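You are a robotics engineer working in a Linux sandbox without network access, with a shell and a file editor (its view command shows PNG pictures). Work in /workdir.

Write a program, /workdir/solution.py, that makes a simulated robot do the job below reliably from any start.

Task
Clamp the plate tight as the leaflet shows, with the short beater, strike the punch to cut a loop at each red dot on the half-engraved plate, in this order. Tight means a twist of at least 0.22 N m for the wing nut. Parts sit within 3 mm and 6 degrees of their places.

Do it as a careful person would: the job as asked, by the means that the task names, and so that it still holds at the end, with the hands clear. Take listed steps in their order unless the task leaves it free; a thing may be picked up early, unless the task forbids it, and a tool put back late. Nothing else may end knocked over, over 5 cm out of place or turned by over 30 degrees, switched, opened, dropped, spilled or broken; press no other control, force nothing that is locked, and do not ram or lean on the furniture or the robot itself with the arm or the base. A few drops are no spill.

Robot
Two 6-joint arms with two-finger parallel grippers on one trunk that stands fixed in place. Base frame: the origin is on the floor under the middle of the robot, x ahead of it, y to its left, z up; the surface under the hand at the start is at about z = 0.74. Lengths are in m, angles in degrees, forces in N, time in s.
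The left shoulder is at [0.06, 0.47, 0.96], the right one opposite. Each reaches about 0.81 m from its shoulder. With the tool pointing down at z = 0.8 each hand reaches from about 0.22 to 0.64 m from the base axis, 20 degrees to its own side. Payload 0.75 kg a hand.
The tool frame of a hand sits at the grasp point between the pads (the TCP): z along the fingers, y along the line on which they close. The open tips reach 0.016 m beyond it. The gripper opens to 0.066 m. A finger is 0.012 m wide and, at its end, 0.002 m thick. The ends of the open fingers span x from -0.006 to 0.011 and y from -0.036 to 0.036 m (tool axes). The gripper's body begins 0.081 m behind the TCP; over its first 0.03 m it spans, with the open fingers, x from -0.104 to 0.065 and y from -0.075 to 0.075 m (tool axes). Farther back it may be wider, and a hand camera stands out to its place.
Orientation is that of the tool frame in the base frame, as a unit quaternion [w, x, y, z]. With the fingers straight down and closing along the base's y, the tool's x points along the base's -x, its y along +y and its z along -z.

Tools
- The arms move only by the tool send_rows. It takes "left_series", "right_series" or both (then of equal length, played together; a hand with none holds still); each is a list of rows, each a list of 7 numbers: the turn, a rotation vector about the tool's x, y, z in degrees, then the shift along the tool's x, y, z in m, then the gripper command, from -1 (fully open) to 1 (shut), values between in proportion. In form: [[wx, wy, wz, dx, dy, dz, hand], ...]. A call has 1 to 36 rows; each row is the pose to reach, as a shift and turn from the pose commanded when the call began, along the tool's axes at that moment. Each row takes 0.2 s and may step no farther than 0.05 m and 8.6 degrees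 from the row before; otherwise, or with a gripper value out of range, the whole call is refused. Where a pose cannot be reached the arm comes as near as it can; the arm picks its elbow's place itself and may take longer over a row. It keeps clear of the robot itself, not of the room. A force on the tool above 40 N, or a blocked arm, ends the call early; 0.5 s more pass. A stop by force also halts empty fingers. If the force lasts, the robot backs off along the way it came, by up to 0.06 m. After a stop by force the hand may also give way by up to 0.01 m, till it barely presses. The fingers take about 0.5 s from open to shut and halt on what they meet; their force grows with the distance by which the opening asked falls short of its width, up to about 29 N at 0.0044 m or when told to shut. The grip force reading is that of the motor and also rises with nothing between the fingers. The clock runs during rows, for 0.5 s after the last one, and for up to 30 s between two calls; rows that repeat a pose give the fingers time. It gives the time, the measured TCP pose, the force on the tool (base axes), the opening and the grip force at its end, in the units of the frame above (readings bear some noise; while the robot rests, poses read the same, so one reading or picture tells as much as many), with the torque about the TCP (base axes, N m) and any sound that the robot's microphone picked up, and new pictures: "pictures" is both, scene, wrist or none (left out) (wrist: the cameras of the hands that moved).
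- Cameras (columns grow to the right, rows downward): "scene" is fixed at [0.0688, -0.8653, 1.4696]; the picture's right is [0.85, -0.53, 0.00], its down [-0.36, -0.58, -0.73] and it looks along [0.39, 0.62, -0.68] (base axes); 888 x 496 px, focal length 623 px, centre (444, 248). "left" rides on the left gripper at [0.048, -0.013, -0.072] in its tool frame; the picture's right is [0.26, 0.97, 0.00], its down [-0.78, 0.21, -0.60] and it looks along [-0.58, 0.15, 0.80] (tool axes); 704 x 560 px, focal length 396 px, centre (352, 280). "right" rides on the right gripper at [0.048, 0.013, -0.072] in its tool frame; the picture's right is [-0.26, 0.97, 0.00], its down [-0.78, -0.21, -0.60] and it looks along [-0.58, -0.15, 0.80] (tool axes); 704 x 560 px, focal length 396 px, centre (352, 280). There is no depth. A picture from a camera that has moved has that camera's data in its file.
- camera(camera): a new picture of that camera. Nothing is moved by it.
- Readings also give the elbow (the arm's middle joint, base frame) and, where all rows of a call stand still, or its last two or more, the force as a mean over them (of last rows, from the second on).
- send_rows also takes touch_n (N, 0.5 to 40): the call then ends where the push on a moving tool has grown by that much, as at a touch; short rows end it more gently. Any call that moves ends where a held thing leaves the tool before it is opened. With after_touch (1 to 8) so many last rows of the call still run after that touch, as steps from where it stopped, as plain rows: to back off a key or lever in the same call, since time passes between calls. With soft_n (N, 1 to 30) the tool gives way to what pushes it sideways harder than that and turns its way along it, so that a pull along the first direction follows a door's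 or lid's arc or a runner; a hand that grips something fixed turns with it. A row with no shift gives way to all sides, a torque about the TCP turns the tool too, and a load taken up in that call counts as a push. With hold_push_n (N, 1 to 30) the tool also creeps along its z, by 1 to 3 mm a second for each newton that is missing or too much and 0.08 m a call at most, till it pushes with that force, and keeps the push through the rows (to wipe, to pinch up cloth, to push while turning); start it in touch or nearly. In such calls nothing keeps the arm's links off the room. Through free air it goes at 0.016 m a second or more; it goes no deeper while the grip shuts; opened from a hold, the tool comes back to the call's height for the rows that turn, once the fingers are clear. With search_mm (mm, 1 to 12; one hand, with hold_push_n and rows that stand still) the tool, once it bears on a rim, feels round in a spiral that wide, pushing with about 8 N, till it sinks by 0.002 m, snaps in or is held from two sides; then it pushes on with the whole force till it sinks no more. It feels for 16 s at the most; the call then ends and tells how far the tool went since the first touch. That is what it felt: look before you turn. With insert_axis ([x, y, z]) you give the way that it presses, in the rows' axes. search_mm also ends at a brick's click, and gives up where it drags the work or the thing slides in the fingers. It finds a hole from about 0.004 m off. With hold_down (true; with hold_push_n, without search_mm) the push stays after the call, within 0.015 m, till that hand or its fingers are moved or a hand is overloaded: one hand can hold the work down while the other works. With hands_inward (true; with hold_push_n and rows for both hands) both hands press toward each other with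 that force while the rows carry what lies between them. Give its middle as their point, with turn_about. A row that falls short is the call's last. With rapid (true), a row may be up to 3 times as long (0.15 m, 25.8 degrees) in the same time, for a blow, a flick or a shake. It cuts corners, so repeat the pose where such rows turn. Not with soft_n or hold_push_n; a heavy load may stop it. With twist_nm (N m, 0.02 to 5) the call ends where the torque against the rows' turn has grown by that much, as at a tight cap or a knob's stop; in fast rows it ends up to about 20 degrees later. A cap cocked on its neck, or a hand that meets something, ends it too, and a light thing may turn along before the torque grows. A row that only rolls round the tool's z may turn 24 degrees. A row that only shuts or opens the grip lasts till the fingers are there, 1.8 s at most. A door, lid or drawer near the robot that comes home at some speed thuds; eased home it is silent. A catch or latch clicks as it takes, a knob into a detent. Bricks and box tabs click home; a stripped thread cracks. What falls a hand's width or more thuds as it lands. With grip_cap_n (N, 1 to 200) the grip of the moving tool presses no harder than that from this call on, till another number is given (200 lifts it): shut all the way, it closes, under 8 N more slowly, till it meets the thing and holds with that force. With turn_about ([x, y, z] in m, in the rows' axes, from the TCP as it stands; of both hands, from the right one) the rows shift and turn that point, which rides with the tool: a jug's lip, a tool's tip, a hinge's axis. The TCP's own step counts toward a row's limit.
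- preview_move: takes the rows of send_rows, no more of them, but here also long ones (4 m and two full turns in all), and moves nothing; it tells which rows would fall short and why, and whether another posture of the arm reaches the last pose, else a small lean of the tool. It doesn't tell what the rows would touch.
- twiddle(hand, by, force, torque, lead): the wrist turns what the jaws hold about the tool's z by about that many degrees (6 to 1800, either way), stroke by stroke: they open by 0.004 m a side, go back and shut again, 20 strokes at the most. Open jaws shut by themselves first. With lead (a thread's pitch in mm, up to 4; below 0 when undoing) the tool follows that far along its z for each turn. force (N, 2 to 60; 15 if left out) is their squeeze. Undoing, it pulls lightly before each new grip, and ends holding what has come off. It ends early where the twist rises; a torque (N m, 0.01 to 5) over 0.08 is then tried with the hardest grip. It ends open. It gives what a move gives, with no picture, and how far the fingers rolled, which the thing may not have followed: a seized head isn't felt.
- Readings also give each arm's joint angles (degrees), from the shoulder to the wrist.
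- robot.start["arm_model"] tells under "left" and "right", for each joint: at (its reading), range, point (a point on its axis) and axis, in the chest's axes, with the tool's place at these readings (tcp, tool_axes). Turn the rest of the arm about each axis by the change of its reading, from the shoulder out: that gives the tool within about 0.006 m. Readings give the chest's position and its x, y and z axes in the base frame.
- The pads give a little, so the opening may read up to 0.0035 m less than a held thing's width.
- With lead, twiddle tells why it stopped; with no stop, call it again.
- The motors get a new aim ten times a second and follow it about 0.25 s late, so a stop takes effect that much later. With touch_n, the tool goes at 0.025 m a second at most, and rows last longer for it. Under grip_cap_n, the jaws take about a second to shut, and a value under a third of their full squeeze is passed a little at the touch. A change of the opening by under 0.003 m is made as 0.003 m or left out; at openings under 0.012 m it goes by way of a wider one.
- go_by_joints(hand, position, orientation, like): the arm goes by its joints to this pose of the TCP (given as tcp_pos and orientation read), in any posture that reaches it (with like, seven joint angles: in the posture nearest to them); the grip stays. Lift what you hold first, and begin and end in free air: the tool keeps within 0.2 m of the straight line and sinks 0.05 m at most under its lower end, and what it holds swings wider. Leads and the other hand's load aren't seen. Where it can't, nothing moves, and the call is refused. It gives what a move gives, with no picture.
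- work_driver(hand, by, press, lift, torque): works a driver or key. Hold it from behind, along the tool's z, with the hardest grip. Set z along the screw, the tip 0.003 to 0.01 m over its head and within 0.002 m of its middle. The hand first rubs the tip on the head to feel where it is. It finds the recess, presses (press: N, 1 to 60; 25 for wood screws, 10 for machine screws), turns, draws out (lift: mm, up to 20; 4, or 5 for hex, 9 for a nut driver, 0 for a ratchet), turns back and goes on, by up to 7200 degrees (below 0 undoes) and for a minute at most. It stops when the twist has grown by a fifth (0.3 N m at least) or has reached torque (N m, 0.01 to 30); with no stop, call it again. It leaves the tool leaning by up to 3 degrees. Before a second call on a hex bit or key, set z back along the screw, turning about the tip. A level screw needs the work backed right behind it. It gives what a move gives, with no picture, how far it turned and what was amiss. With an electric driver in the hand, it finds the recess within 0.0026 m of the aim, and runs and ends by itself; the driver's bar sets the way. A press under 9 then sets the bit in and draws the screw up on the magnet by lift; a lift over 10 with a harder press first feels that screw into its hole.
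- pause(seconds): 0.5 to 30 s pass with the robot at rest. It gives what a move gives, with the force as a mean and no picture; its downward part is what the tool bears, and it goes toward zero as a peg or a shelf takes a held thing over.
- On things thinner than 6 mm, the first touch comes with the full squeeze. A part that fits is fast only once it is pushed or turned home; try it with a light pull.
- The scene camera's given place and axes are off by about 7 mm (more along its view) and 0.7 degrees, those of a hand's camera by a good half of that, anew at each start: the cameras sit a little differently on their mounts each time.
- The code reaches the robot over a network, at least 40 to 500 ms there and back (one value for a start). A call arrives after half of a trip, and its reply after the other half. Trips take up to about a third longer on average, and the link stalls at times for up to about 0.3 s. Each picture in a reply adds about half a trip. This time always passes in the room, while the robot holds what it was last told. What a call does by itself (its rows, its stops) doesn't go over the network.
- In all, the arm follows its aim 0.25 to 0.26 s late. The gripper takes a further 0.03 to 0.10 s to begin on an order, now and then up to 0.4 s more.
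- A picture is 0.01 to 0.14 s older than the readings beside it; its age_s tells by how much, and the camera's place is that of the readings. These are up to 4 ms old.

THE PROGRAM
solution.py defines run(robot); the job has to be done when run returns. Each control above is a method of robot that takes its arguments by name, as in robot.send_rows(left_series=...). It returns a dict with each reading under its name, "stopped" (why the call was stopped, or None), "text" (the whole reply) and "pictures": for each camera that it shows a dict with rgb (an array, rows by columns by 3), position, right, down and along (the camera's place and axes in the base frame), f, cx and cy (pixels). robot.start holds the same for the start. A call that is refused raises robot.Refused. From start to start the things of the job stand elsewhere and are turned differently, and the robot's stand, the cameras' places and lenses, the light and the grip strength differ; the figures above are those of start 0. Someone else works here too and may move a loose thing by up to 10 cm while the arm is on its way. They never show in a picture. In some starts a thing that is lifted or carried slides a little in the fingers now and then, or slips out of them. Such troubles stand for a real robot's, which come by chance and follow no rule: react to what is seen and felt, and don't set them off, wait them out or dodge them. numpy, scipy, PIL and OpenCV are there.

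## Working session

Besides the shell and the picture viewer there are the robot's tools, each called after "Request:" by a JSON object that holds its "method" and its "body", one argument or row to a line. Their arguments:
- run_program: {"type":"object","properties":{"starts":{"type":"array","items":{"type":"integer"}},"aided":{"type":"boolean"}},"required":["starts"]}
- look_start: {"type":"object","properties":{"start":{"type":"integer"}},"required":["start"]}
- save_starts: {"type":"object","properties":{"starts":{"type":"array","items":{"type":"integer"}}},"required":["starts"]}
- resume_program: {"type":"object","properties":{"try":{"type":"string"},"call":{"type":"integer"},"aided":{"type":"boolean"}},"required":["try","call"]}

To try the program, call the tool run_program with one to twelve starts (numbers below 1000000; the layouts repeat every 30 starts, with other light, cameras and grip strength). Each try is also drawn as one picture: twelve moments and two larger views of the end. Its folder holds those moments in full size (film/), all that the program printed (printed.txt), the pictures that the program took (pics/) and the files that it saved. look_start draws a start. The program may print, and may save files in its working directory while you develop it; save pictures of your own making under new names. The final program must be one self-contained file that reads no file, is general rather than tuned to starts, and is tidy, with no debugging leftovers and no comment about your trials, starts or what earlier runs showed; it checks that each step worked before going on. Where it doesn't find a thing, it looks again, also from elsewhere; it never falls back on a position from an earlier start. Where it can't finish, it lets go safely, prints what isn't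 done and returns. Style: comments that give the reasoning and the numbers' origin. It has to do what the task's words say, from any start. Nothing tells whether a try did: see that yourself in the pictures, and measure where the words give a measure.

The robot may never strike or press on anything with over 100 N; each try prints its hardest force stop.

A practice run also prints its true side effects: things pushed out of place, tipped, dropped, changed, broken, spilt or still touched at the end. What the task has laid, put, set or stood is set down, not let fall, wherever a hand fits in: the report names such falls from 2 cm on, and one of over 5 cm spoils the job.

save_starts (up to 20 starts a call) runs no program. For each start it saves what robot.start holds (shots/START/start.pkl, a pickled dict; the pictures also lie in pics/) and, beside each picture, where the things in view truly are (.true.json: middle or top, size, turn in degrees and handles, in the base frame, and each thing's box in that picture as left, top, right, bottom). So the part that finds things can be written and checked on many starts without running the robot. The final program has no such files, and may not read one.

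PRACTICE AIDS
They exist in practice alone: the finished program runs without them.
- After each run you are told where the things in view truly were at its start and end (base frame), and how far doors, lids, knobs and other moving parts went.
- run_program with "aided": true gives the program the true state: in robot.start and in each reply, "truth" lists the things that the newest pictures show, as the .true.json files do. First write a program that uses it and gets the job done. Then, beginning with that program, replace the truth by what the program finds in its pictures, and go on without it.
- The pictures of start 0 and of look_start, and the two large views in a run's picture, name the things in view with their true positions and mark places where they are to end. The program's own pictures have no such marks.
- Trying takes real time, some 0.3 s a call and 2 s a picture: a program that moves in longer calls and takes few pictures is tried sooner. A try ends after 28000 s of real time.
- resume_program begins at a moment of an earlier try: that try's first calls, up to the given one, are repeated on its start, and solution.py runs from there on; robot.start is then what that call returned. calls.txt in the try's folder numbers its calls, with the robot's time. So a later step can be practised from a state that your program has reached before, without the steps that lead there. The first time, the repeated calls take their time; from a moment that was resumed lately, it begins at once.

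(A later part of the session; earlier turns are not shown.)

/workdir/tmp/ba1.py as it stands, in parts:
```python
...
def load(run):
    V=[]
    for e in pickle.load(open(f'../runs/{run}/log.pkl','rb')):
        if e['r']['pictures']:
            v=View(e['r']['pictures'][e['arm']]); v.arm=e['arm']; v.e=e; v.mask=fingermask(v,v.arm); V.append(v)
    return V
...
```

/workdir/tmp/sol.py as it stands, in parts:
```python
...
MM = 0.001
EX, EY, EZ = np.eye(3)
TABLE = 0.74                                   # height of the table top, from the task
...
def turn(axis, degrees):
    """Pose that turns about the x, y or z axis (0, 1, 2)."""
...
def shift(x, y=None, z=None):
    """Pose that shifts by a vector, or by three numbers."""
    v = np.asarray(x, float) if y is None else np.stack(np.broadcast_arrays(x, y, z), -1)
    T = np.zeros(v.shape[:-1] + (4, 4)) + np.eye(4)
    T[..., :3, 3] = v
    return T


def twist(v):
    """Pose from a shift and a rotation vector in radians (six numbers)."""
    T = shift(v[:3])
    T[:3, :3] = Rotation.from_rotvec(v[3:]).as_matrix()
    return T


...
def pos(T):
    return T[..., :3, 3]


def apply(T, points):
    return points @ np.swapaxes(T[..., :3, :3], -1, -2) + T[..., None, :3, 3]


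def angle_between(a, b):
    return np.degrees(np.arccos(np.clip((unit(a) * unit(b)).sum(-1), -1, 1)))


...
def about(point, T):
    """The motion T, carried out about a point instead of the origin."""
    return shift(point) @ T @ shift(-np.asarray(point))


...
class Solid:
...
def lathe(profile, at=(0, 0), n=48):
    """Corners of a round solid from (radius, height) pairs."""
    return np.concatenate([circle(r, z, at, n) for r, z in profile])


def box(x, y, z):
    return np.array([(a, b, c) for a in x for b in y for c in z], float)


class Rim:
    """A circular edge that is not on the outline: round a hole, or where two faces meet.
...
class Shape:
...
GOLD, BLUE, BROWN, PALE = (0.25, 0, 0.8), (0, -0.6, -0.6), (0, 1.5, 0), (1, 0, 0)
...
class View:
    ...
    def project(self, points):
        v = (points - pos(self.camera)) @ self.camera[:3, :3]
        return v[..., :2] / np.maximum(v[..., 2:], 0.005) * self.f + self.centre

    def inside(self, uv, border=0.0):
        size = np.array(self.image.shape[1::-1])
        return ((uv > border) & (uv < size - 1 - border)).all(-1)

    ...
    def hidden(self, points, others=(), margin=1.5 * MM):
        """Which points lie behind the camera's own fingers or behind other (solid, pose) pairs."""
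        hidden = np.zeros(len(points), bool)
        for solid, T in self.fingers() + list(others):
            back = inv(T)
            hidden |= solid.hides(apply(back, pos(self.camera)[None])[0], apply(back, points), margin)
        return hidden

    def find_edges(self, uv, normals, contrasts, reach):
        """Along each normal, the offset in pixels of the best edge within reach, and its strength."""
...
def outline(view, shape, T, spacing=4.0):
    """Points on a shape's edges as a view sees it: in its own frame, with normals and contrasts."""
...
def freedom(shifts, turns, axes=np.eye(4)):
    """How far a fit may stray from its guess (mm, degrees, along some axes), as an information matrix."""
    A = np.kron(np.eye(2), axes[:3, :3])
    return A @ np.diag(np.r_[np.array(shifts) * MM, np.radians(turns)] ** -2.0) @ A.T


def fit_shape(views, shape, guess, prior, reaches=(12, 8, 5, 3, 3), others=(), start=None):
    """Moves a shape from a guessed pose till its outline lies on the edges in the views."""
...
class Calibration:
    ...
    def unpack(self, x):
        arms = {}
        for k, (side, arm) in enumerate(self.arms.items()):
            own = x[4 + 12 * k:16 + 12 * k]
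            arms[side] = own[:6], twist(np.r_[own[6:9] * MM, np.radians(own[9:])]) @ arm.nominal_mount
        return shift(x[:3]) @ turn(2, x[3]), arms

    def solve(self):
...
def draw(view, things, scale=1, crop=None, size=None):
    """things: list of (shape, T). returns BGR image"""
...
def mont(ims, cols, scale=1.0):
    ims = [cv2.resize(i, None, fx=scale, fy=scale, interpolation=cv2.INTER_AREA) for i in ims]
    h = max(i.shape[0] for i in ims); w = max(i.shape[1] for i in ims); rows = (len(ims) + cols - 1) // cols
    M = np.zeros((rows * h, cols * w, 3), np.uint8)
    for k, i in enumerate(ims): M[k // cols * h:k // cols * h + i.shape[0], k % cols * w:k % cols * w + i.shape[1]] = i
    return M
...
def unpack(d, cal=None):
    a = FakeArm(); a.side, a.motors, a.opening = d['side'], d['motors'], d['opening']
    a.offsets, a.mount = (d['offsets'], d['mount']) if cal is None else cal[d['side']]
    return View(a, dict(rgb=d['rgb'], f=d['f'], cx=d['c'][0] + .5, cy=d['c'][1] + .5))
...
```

Request:
{"method": "run_program", "body": {
  "starts": [0],
  "aided": true
}}

```text
start 0: the program ran to its end; ended at 536 s after 184 calls; force stops 0; side effects: none; picture: runs/012_start0/film.png
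truly, at the start (base frame, m): round anvil middle [0.483, 0.41, 0.749], turned 123.0 degrees; leather ring middle [0.564, 0.164, 0.749], turned -102.0 degrees; half-engraved plate middle [0.346, 0.258, 0.754], turned 12.0 degrees; heel post middle [0.38, -0.269, 0.76], turned 9.0 degrees; clamp strap middle [0.64, -0.111, 0.746], turned -93.0 degrees; heel post middle [0.537, -0.372, 0.76], turned -109.0 degrees; clamp strap middle [0.428, -0.374, 0.746], turned -41.0 degrees; heel post middle [0.569, -0.452, 0.76], turned 179.0 degrees; clamp strap middle [0.637, -0.264, 0.746], turned 113.0 degrees; wing nut middle [0.639, -0.187, 0.747], turned -19.0 degrees; wing nut middle [0.269, -0.146, 0.747], turned 73.0 degrees; wing nut middle [0.535, -0.246, 0.747], turned -152.0 degrees; short beater middle [0.464, -0.569, 0.762], turned -176.0 degrees
truly, at the end (base frame, m): leather ring middle [0.564, 0.164, 0.749], turned -102.0 degrees; half-engraved plate middle [0.346, 0.258, 0.754], turned 12.0 degrees; heel post middle [0.38, -0.269, 0.76], turned 9.0 degrees; clamp strap middle [0.64, -0.111, 0.746], turned -93.0 degrees; heel post middle [0.537, -0.372, 0.76], turned -109.0 degrees; clamp strap middle [0.428, -0.374, 0.746], turned -41.0 degrees; heel post middle [0.569, -0.452, 0.76], turned 179.0 degrees; clamp strap middle [0.637, -0.264, 0.746], turned 113.0 degrees; wing nut middle [0.639, -0.187, 0.747], turned -19.0 degrees; wing nut middle [0.269, -0.146, 0.747], turned 73.0 degrees; wing nut middle [0.535, -0.246, 0.747], turned -152.0 degrees; short beater middle [0.464, -0.569, 0.762], turned -176.0 degrees; teal punch middle [0.669, 0.343, 0.806], turned -96.0 degrees
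[ 0.45 -0.06  0.77 -0.72 -0.33 -0.12  0.15 -0.08  0.2  -2.54  0.31  2.98  0.67 -0.04 -0.25 -0.02 -0.45 -0.1  -0.11  1.11  2.07  0.54  0.92  0.32  3.31 -0.05  0.41  0.01] 0.6162923527406469
```

```bash
cd /workdir; cat > tmp/v2.py <<'E'
import sys; sys.path.insert(0,'tmp')
from sol import *
D=pickle.load(open('runs/012_start0/survey.pkl','rb'))
V=[unpack(d,D['cal']) for d in D['views']]
import collections
G=collections.defaultdict(list)
for v,t in zip(V,D['tags']):
    if t: G[t['name']].append(draw(v,[],crop=(np.array(t['centre']),max(t['size'])*.62),size=420))
for k,ims in G.items(): print(k,len(ims)); cv2.imwrite('tmp/c_%s.png'%k.split()[-1],mont(ims,4))
cv2.imwrite('tmp/a.png',mont(G['round anvil'][:4]+G['heel post'][:4]+G['clamp strap'][:4],4))
E
python3 tmp/v2.py
```

```text
half-engraved plate 6
round anvil 6
leather ring 4
teal punch 2
heel post 6
clamp strap 6
wing nut 12
short beater 7
```

View /workdir/tmp/c_nut.png

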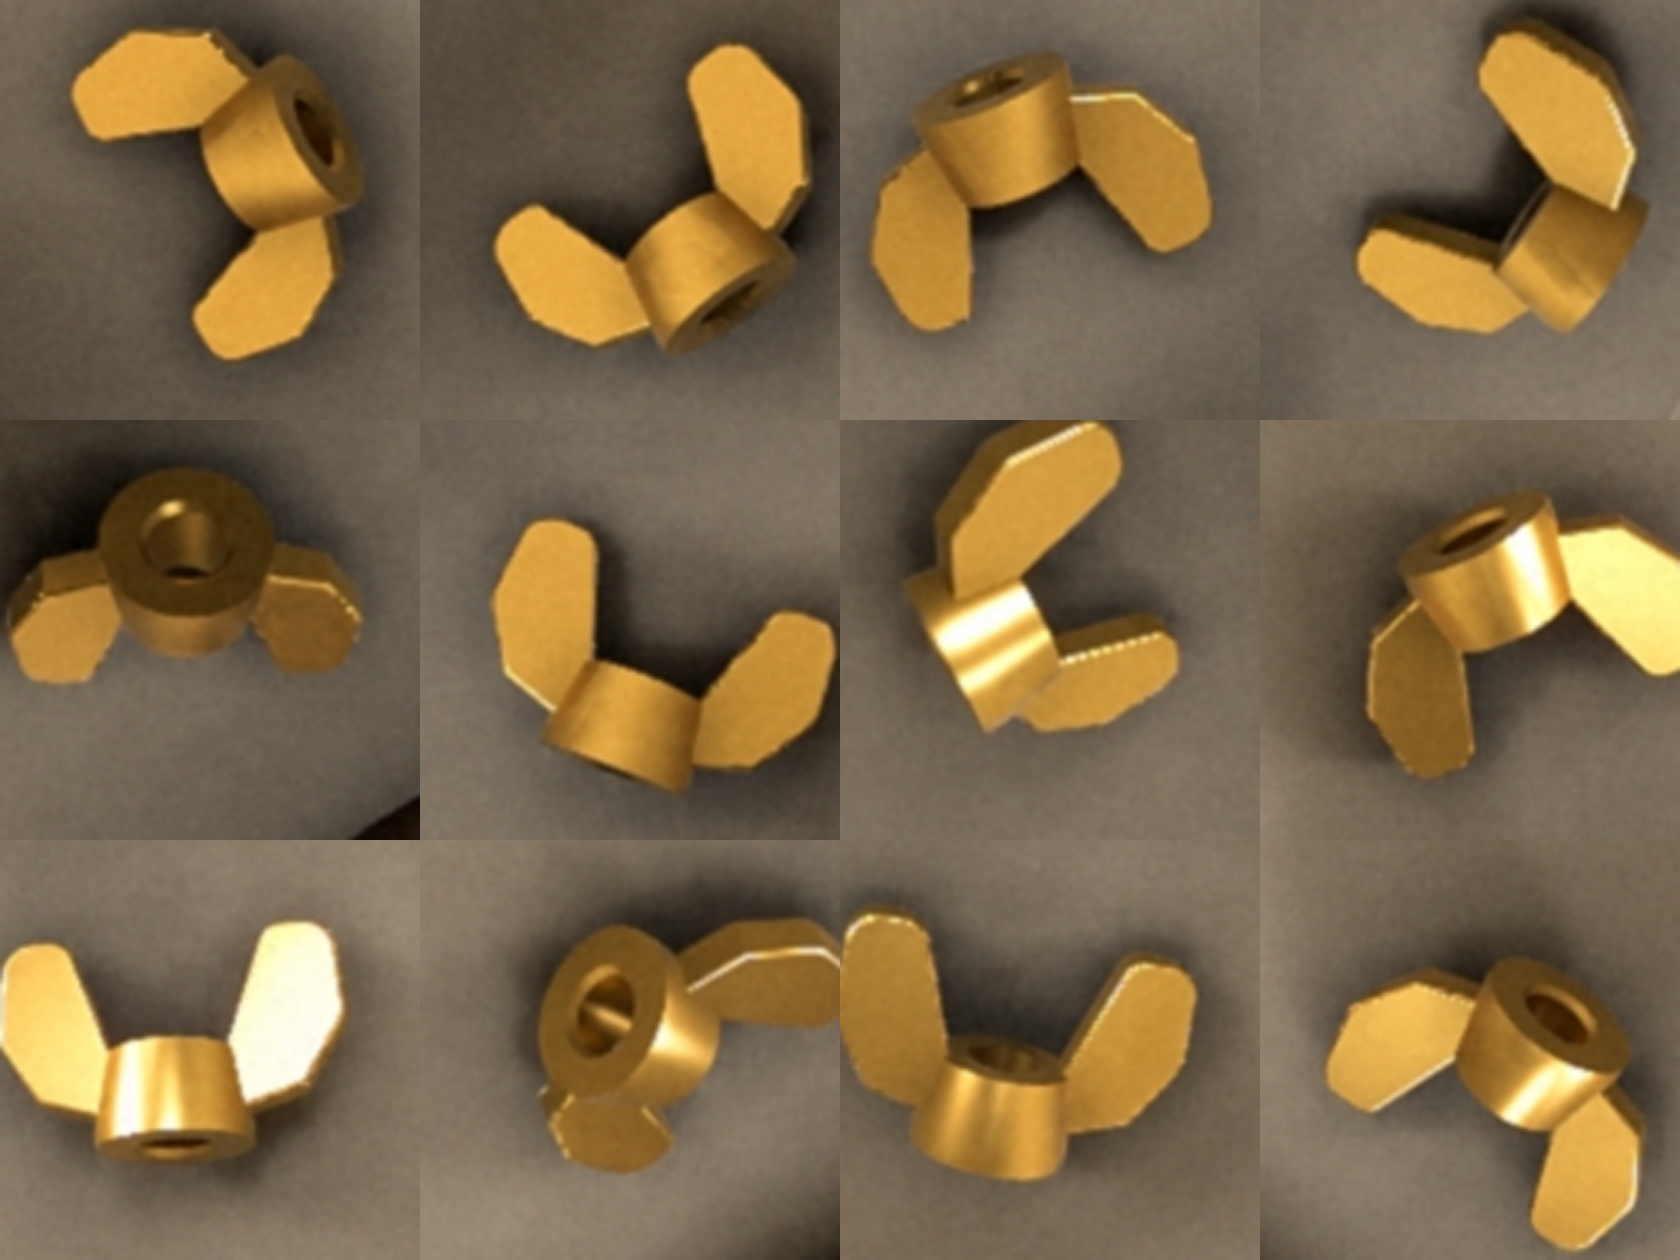

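View /workdir/tmp/a.png

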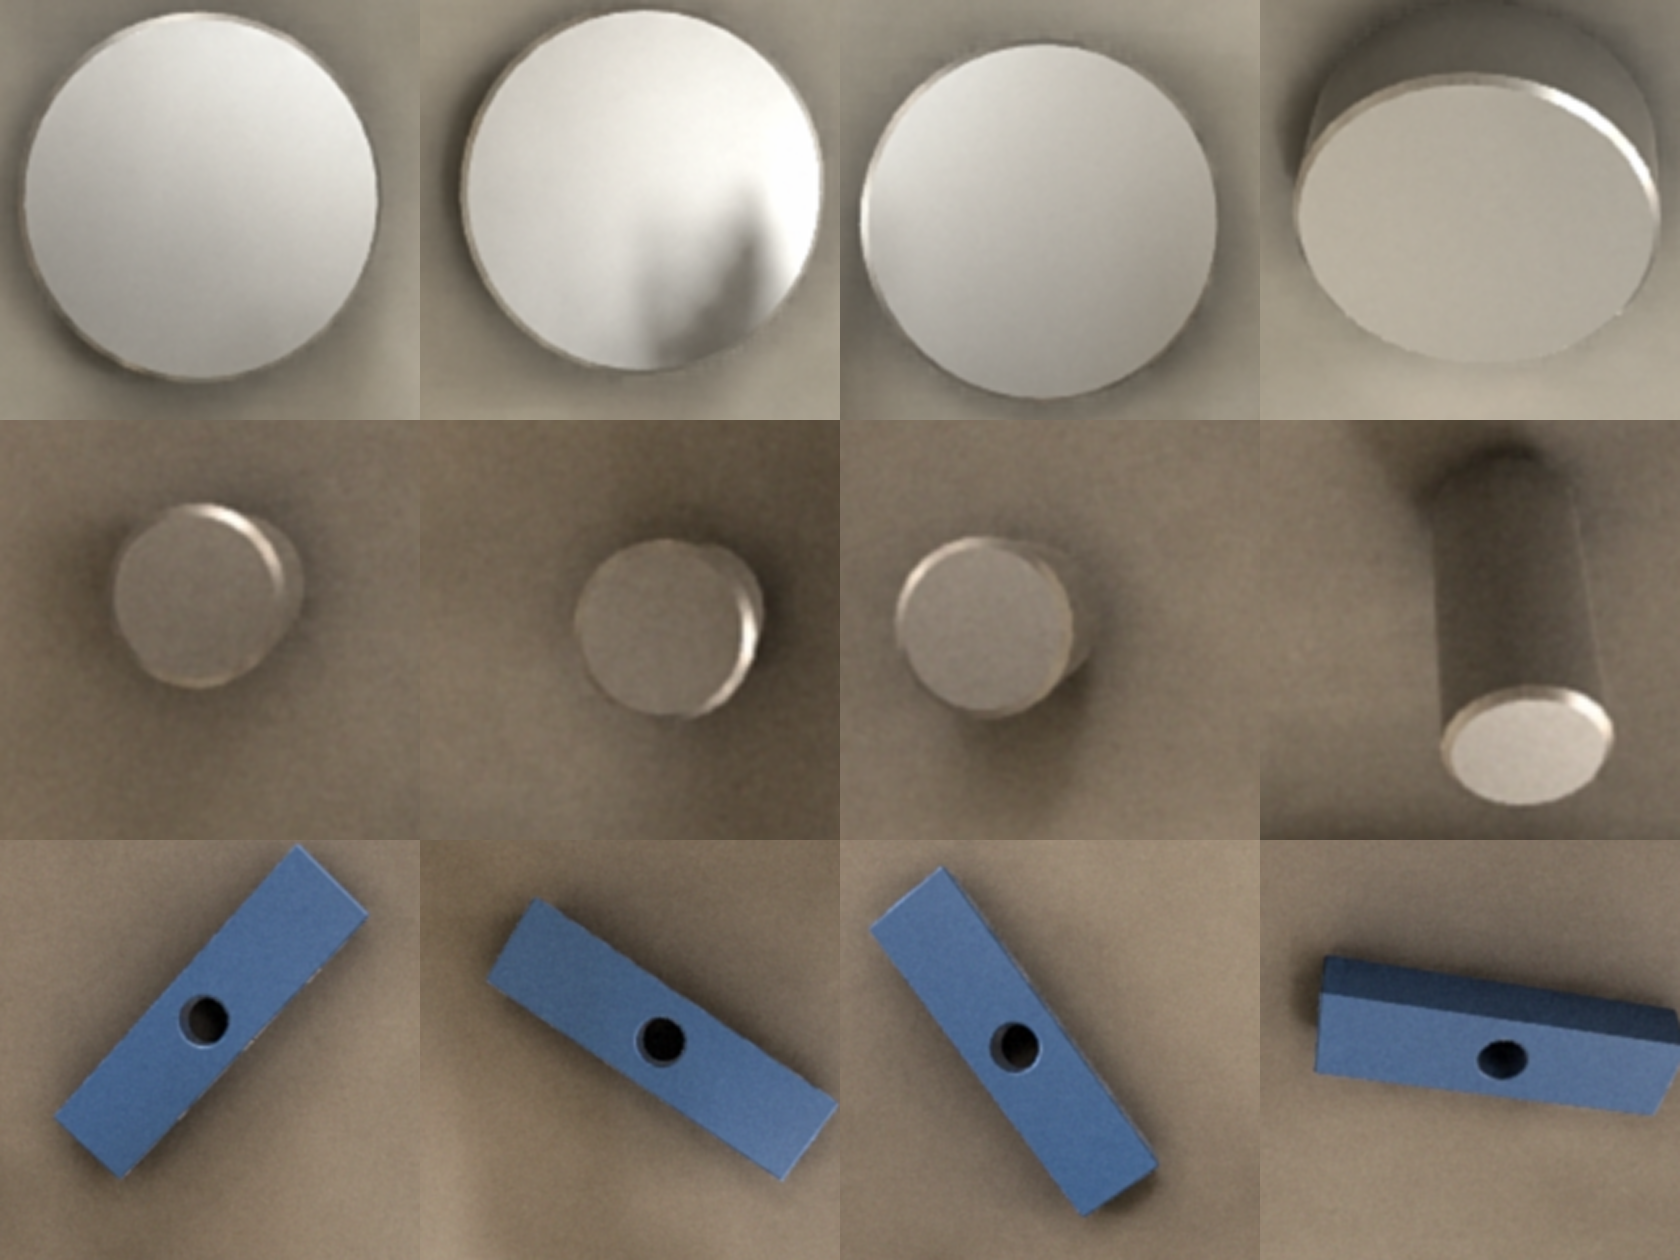

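View /workdir/tmp/c_plate.png

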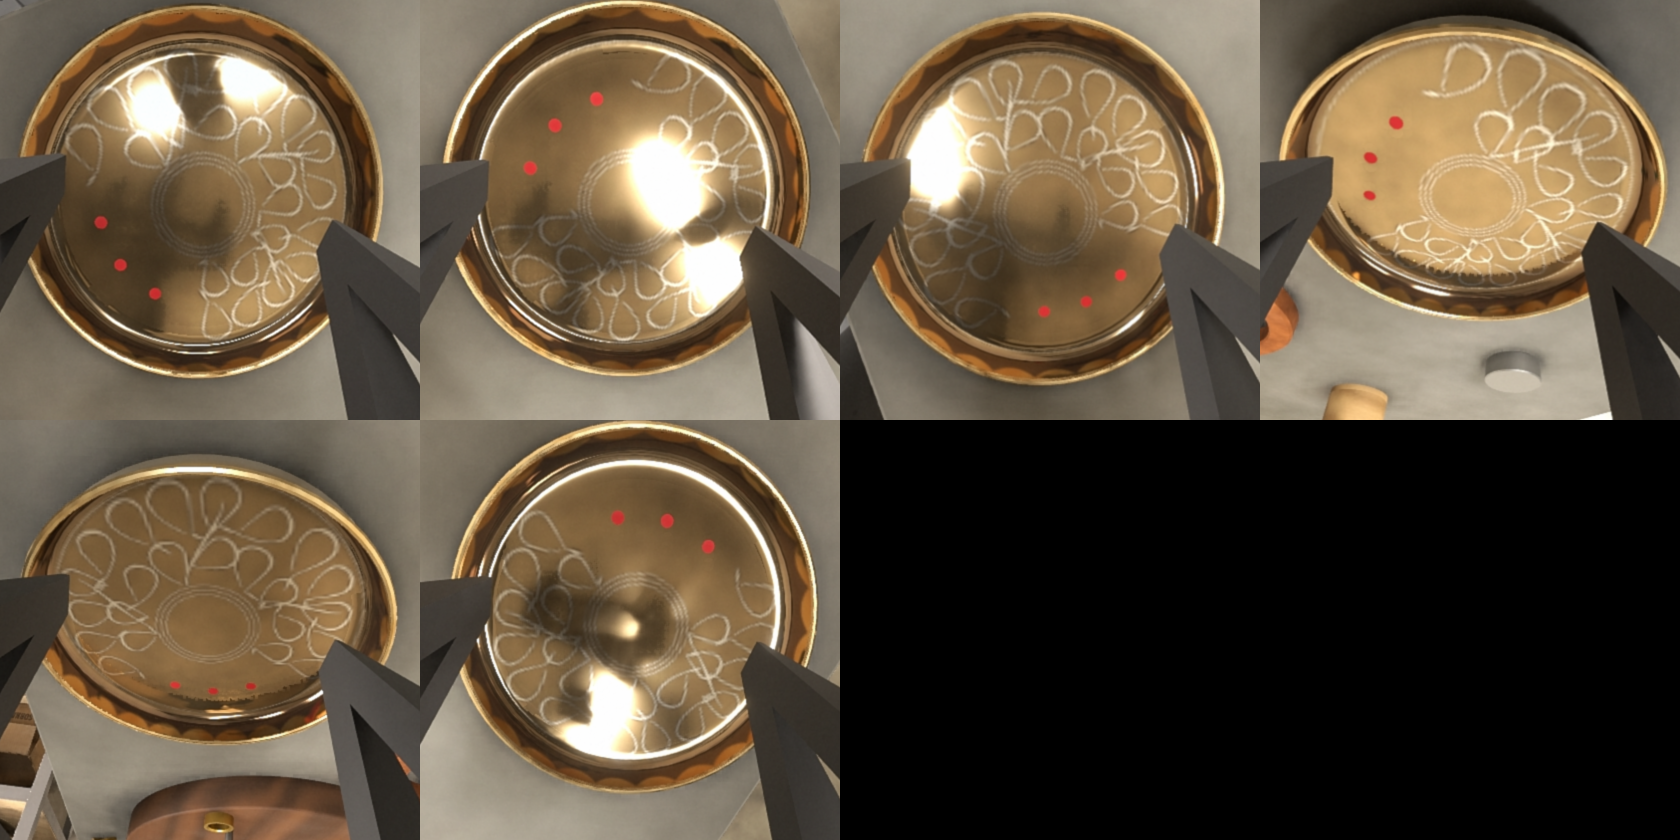

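```bash
cd /workdir; python3 - <<'E'
import cv2,numpy as np
a=cv2.imread('tmp/c_beater.png'); r=cv2.imread('tmp/c_ring.png'); p=cv2.imread('tmp/c_punch.png')
a[420:,1260:]=p[:,:420]
cv2.imwrite('tmp/a.png',np.r_[a,np.c_[r[:,:1260].transpose(0,2,1),p[:,420:840].transpose(0,2,1)].transpose(0,2,1)])
E
```

```text
(no output)
```

View /workdir/tmp/a.png

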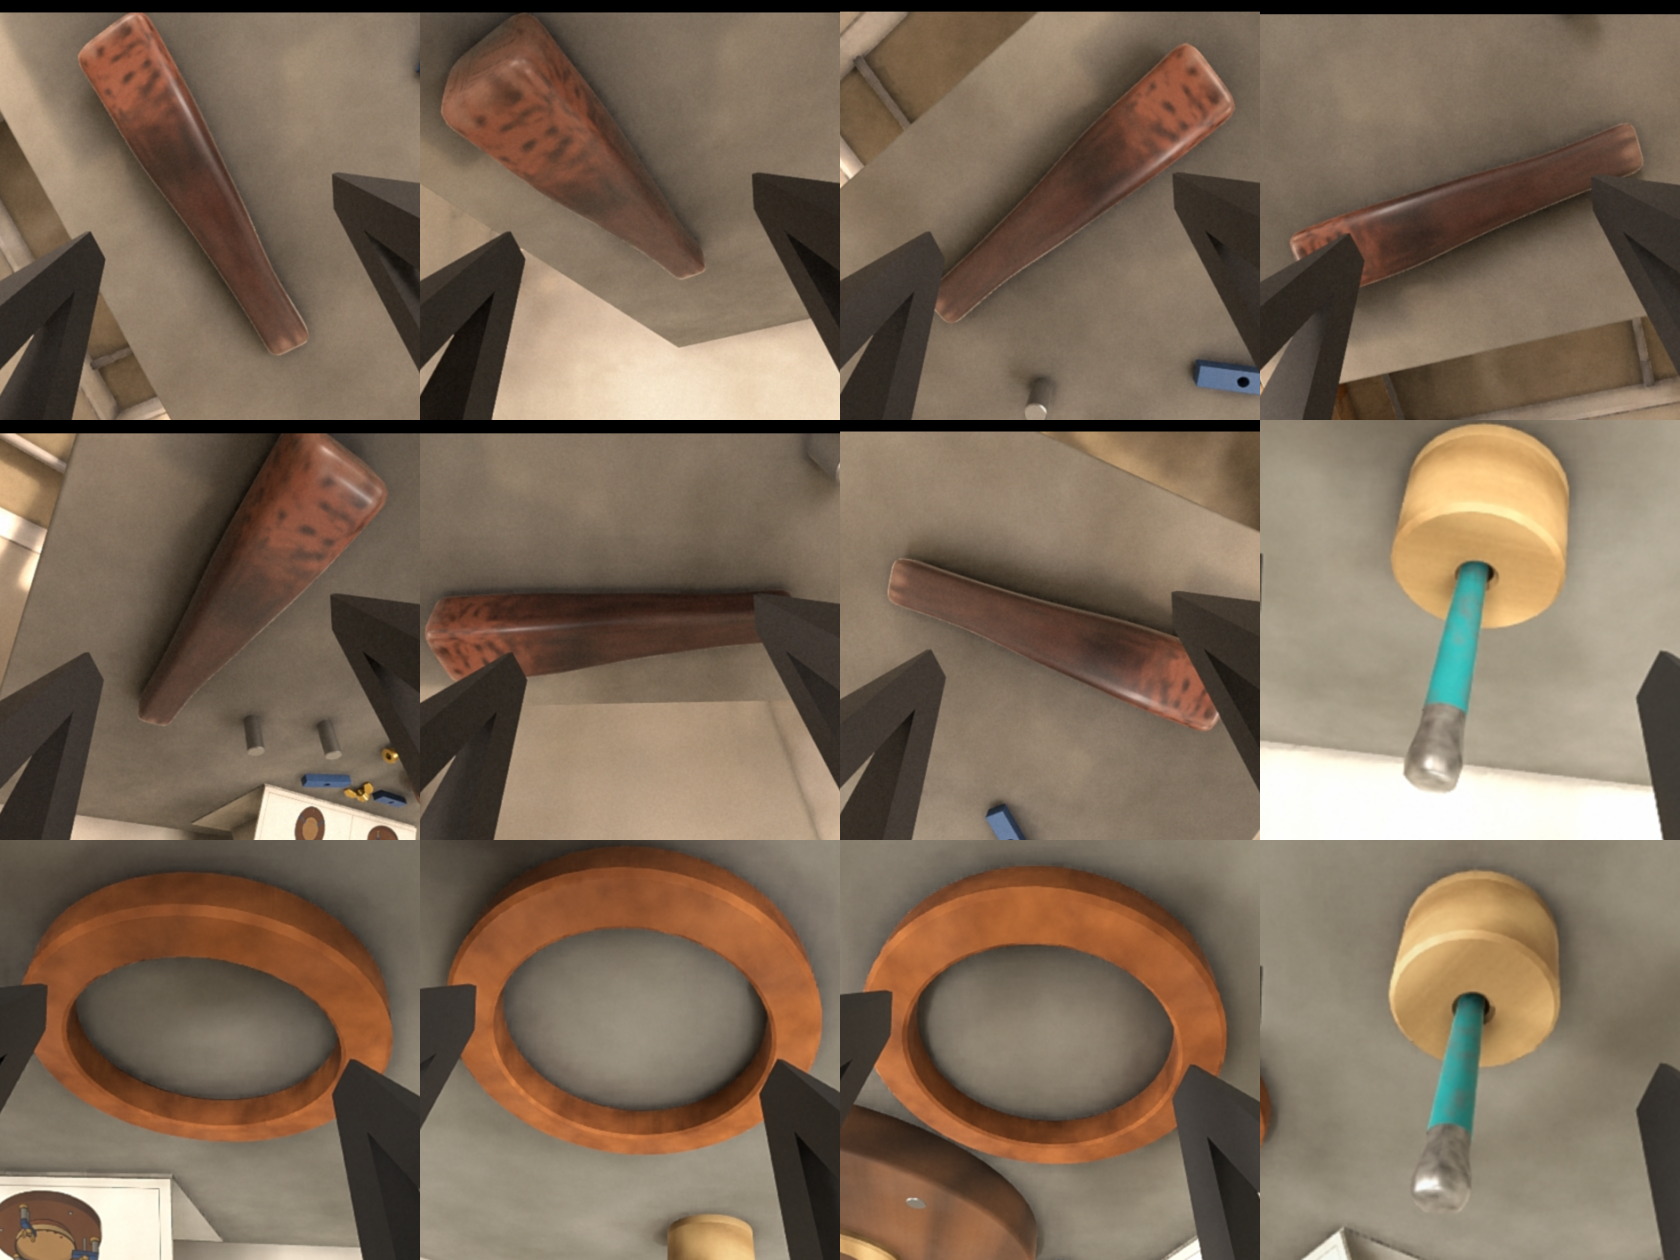

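```bash
cd /workdir; cat > tmp/pf.py <<'E'
import sys; sys.path.insert(0,'tmp')
from sol import *
import sol
from scipy.spatial import cKDTree
sol.cover=lambda s:s.corners
def load(run,name,k=0):
    D=pickle.load(open(run+'/survey.pkl','rb'))
    cs=[]
    for t in D['tags']:
        if t and t['name']==name and t['centre'] not in cs: cs.append(t['centre'])
    sel=[(unpack(d,D['cal']),t) for d,t in zip(D['views'],D['tags']) if t and t['centre']==cs[k]]
    return [s[0] for s in sel],sel[0][1]
def pfit(groups,build,p0,sig,reaches=(8,5,4,3,3),pp=(5,5,3,3,3,20)):
    """groups: list of (views,T0)"""
    p0=np.array(p0,float); sig=np.array(sig,float); n=len(p0); nv=sum(len(g[0]) for g in groups)
    x=np.zeros(n+6*len(groups)+2*nv); sc=np.r_[sig,np.tile(np.r_[np.array(pp[:3])*MM,np.radians(pp[3:])],len(groups)),np.full(2*nv,1.5)]
    def state(x):
        y=x*sc; sh=build(p0+y[:n]); out=[]; j=n+6*len(groups)
        for g,(views,T0) in enumerate(groups):
            T=about(pos(T0),twist(y[n+6*g:n+6*g+6]))@T0
            for v in views: out.append((v,T,y[j:j+2])); j+=2
        return sh,out
    for reach in reaches:
        sh,st=state(x); tg=[]
        for v,T,o in st:
            P,N,C=outline(v,sh,T,2.5); uv=v.project(apply(T,P))+o
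            ok=v.inside(uv,4)&~v.hidden(apply(T,P))
            off,s=v.find_edges(uv[ok],N[ok],C[ok],reach); e=s>.12
            tg.append(((uv[ok]+off[:,None]*N[ok])[e],N[ok][e]))
        def res(x,only=None):
            sh,st=state(x); r=[]
            for (v,T,o),(t,tn) in zip(st,tg):
                P,N,C=outline(v,sh,T,1.5); uv=v.project(apply(T,P))+o
                k=cKDTree(np.c_[uv,N*6]).query(np.c_[t,tn*6])[1]
                r.append(((uv[k]-t)*N[k]).sum(1))
            return np.concatenate(r)
        for it in range(2):
            r=res(x); J=np.zeros((len(r),len(x)))
            for i in range(n+6*len(groups)):
                d=np.zeros(len(x)); d[i]=.05; J[:,i]=np.clip(res(x+d)-r,-3,3)/.05
            a=0
            for i,(t,tn) in enumerate(tg): J[a:a+len(t),n+6*len(groups)+2*i:][:,:2]=tn*1.5; a+=len(t)
            s=max(.5,reach/5); w=1/(1+(r/s)**2)/(2*s)**2
            x=x-np.linalg.solve(J.T*w@J+np.eye(len(x)),J.T*w@r+x)
        print(reach,np.median(abs(r)).round(2),(p0+x[:n]*sig).round(2))
    sh,st=state(x)
    for v,T,o in st: v.centre=v.centre+o
    print('pose',[(pos(T)*1e3).round(1) for v,T,o in st[::max(1,len(groups[0][0]))]])
    return sh,st
def show(sh,st,r,fn='tmp/a.png',cols=4,n=12):
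    cv2.imwrite(fn,mont([draw(v,[(sh,T)],crop=(apply(T,sh.middle[None])[0],r),size=420) for v,T,o in st[:n]],cols))
E
cat > tmp/f_nut.py <<'E'
from pf import *
def build(p):
    rb,rt,h,t,hole=p[:5]; W=np.reshape(p[5:],(-1,2))
    S=[Solid(lathe([(rb,0),(rt,h)],n=32),GOLD)]+[Solid([(s*x,y,z) for x,z in W for y in(-t,t)],GOLD) for s in(1,-1)]
    return Shape(S,[Rim(hole,0,'all',None,facing=-1)])
p0=[9.3,7.5,11,1.7,4.3, 7,1.5, 15,4, 20.5,12, 21,21, 19.5,24.5, 16,26, 13,24, 6,11]
G=[]
for k in(0,1):
    V,t=load('runs/012_start0','wing nut',k)
    sh=build(p0); best=None
    for e in (0,180):
        T0=shift(t['centre'])@turn(2,t['yaw']+e)@turn(0,110)@shift(0,0,-.013)
        f=fit_shape(V,sh,T0,freedom([5]*3,[3,3,10]),(16,12,8,5,4)); print(e,f.match)
        if best is None or f.match>best.match: best=f
    G.append((V,best.pose))
sh,st=pfit(G,build,p0,[1]*5+[2]*16)
for v,T,o in st[::6]: print(T.round(4), angle_between(T[:3,2],EZ), apply(T,sh.corners)[:,2].min())
show(sh,st,.028)
E
cd tmp; ln -sfn ../runs runs; ln -sfn . tmp; time python3 f_nut.py
```

```text
0 0.5282392026578073
180 0.13856427378964942
0 0.5
180 0.08361774744027303
8 0.5 [ 9.75  7.83 10.76  2.18  4.12  6.63  2.28 15.55  5.79 20.52 12.92 20.45 20.99 19.11 24.13 15.96 25.32 12.13 24.64  6.67 10.6 ]
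5 0.35 [ 9.74  7.82 10.79  2.31  4.06  6.71  2.57 15.93  6.15 20.66 13.58 20.3  21.24 19.12 24.19 15.98 25.42 12.04 24.64  6.84 10.8 ]
4 0.33 [ 9.76  7.83 10.82  2.35  4.03  6.74  2.59 16.05  6.26 20.71 13.8  20.23 21.47 19.12 24.19 15.96 25.45 12.03 24.64  6.84 10.72]
3 0.32 [ 9.76  7.83 10.83  2.36  4.01  6.63  2.51 16.12  6.33 20.74 13.9  20.19 21.66 19.12 24.17 15.96 25.46 12.04 24.65  6.92 10.9 ]
3 0.32 [ 9.76  7.84 10.83  2.35  4.01  6.84  2.56 16.18  6.38 20.75 13.94 20.18 21.74 19.16 24.17 15.85 25.47 12.04 24.64  6.94 10.96]
pose [array([ 253.2, -143.9,  751. ]), array([ 534.6, -257.7,  753.4])]
[[ 0.3   0.32  0.9   0.25]
 [ 0.95 -0.09 -0.28 -0.14]
 [-0.01  0.94 -0.33  0.75]
 [ 0.    0.    0.    1.  ]] 109.35260717009642 0.7400322089449537
[[-0.89 -0.16 -0.42  0.53]
 [-0.45  0.31  0.84 -0.26]
 [-0.    0.94 -0.34  0.75]
 [ 0.    0.    0.    1.  ]] 110.11550489925541 0.7423339236563059
real	0m7.124s
user	0m8.041s
sys	0m0.172s
```

View /workdir/tmp/a.png

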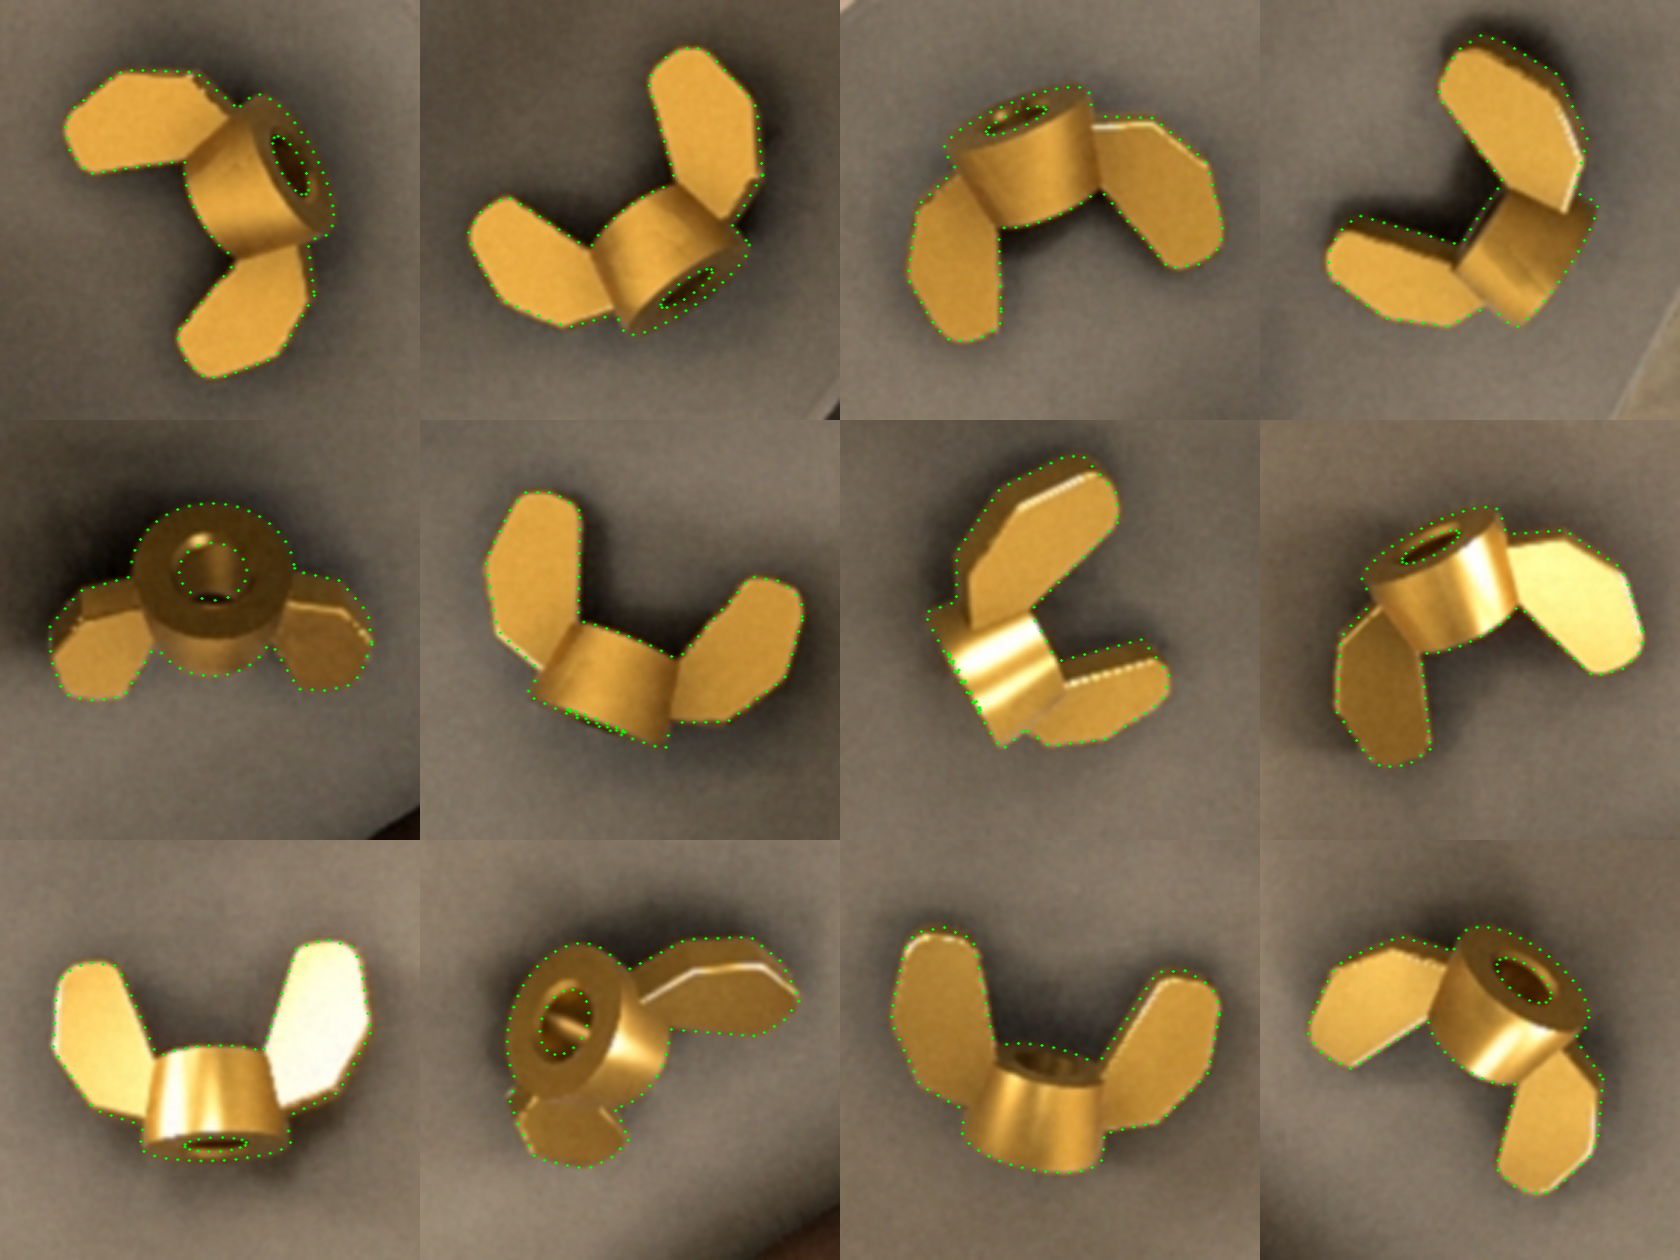

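```bash
cd /workdir/tmp; cat > f_rest.py <<'E'
from pf import *
R='runs/012_start0'; ims=[]
def go(name,build,p0,sig,r,k=4,yaw=0,z=None,pp=(5,5,3,1,1,10),reaches=(12,8,5,4,3),fit0=True):
    print(name); V,t=load(R,name); T0=shift(*t['centre'][:2],TABLE if z is None else z)@turn(2,t['yaw']+yaw)
    if fit0: T0=fit_shape(V,build(p0),T0,freedom([5]*3,[1,1,10]),(16,12,8,5)).pose
    sh,st=pfit([(V,T0)],build,p0,sig,reaches,pp)
    for v,T,o in (st*2)[:k] if len(st)<5 else [st[i] for i in(0,3,4,5)]: ims.append(draw(v,[(sh,T)],crop=(apply(T,sh.middle[None])[0],r),size=420))
go('clamp strap',lambda p:Shape([Solid(box((-34,34),(-p[0],p[0]),(0,p[1])),BLUE)],[Rim(p[2],p[1],'all',(-1,0,0),(p[3],0))]),[9,12,4.5,0],[.5,.5,.5,1],.04)
go('round anvil',lambda p:Shape([Solid(lathe([(25,0),(25,17),(24,18)]))],[Rim(p[0],p[1],'near',PALE)]),[24,18],[1,.3],.032)
go('heel post',lambda p:Shape([Solid(lathe([(p[1],0),(p[1],39),(p[1]-1,40)]))],[Rim(p[0],40,'near',PALE)]),[8,9],[1,.3],.026)
def ring(p):
    ro,ri,c=p
    return Shape([Solid(lathe([(ro-c,0),(ro,c),(ro,18-c),(ro-c,18)],n=72),BROWN)],[Rim(ri,18-c,'near',(0,-1.5,0)),Rim(ri,c,'far',(0,-1.5,0))])
go('leather ring',ring,[72,54,1.5],[.5,2,1],.085)
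cv2.imwrite('tmp/a.png',mont(ims,4))
E
time python3 f_rest.py
```

```text
clamp strap
12 0.3 [ 8.84 11.63  4.26  0.04]
8 0.28 [ 8.86 11.53  4.34  0.04]
5 0.25 [ 8.89 11.48  4.44 -0.02]
4 0.23 [ 8.91 11.48  4.49 -0.05]
3 0.22 [ 8.92 11.48  4.51 -0.06]
pose [array([ 421.4, -374.8,  742.1])]
round anvil
12 0.86 [24.1  17.77]
8 0.76 [24.85 18.09]
5 0.61 [25.1  18.12]
4 0.44 [25.24 18.03]
3 0.38 [25.28 17.94]
pose [array([481.8, 407.9, 738.3])]
heel post
12 1.08 [8.5  8.85]
8 0.78 [8.75 8.83]
5 0.66 [8.93 8.8 ]
4 0.58 [9.   8.78]
3 0.53 [9.   8.77]
pose [array([ 374.9, -270.7,  740.7])]
leather ring
12 0.27 [72.11 54.57  1.54]
8 0.16 [72.11 54.54  1.6 ]
5 0.14 [72.09 54.51  1.63]
4 0.14 [72.12 54.53  1.62]
3 0.13 [72.11 54.52  1.64]
pose [array([561.3, 161.2, 740.4])]
real	0m5.113s
user	0m4.889s
sys	0m0.309s
```

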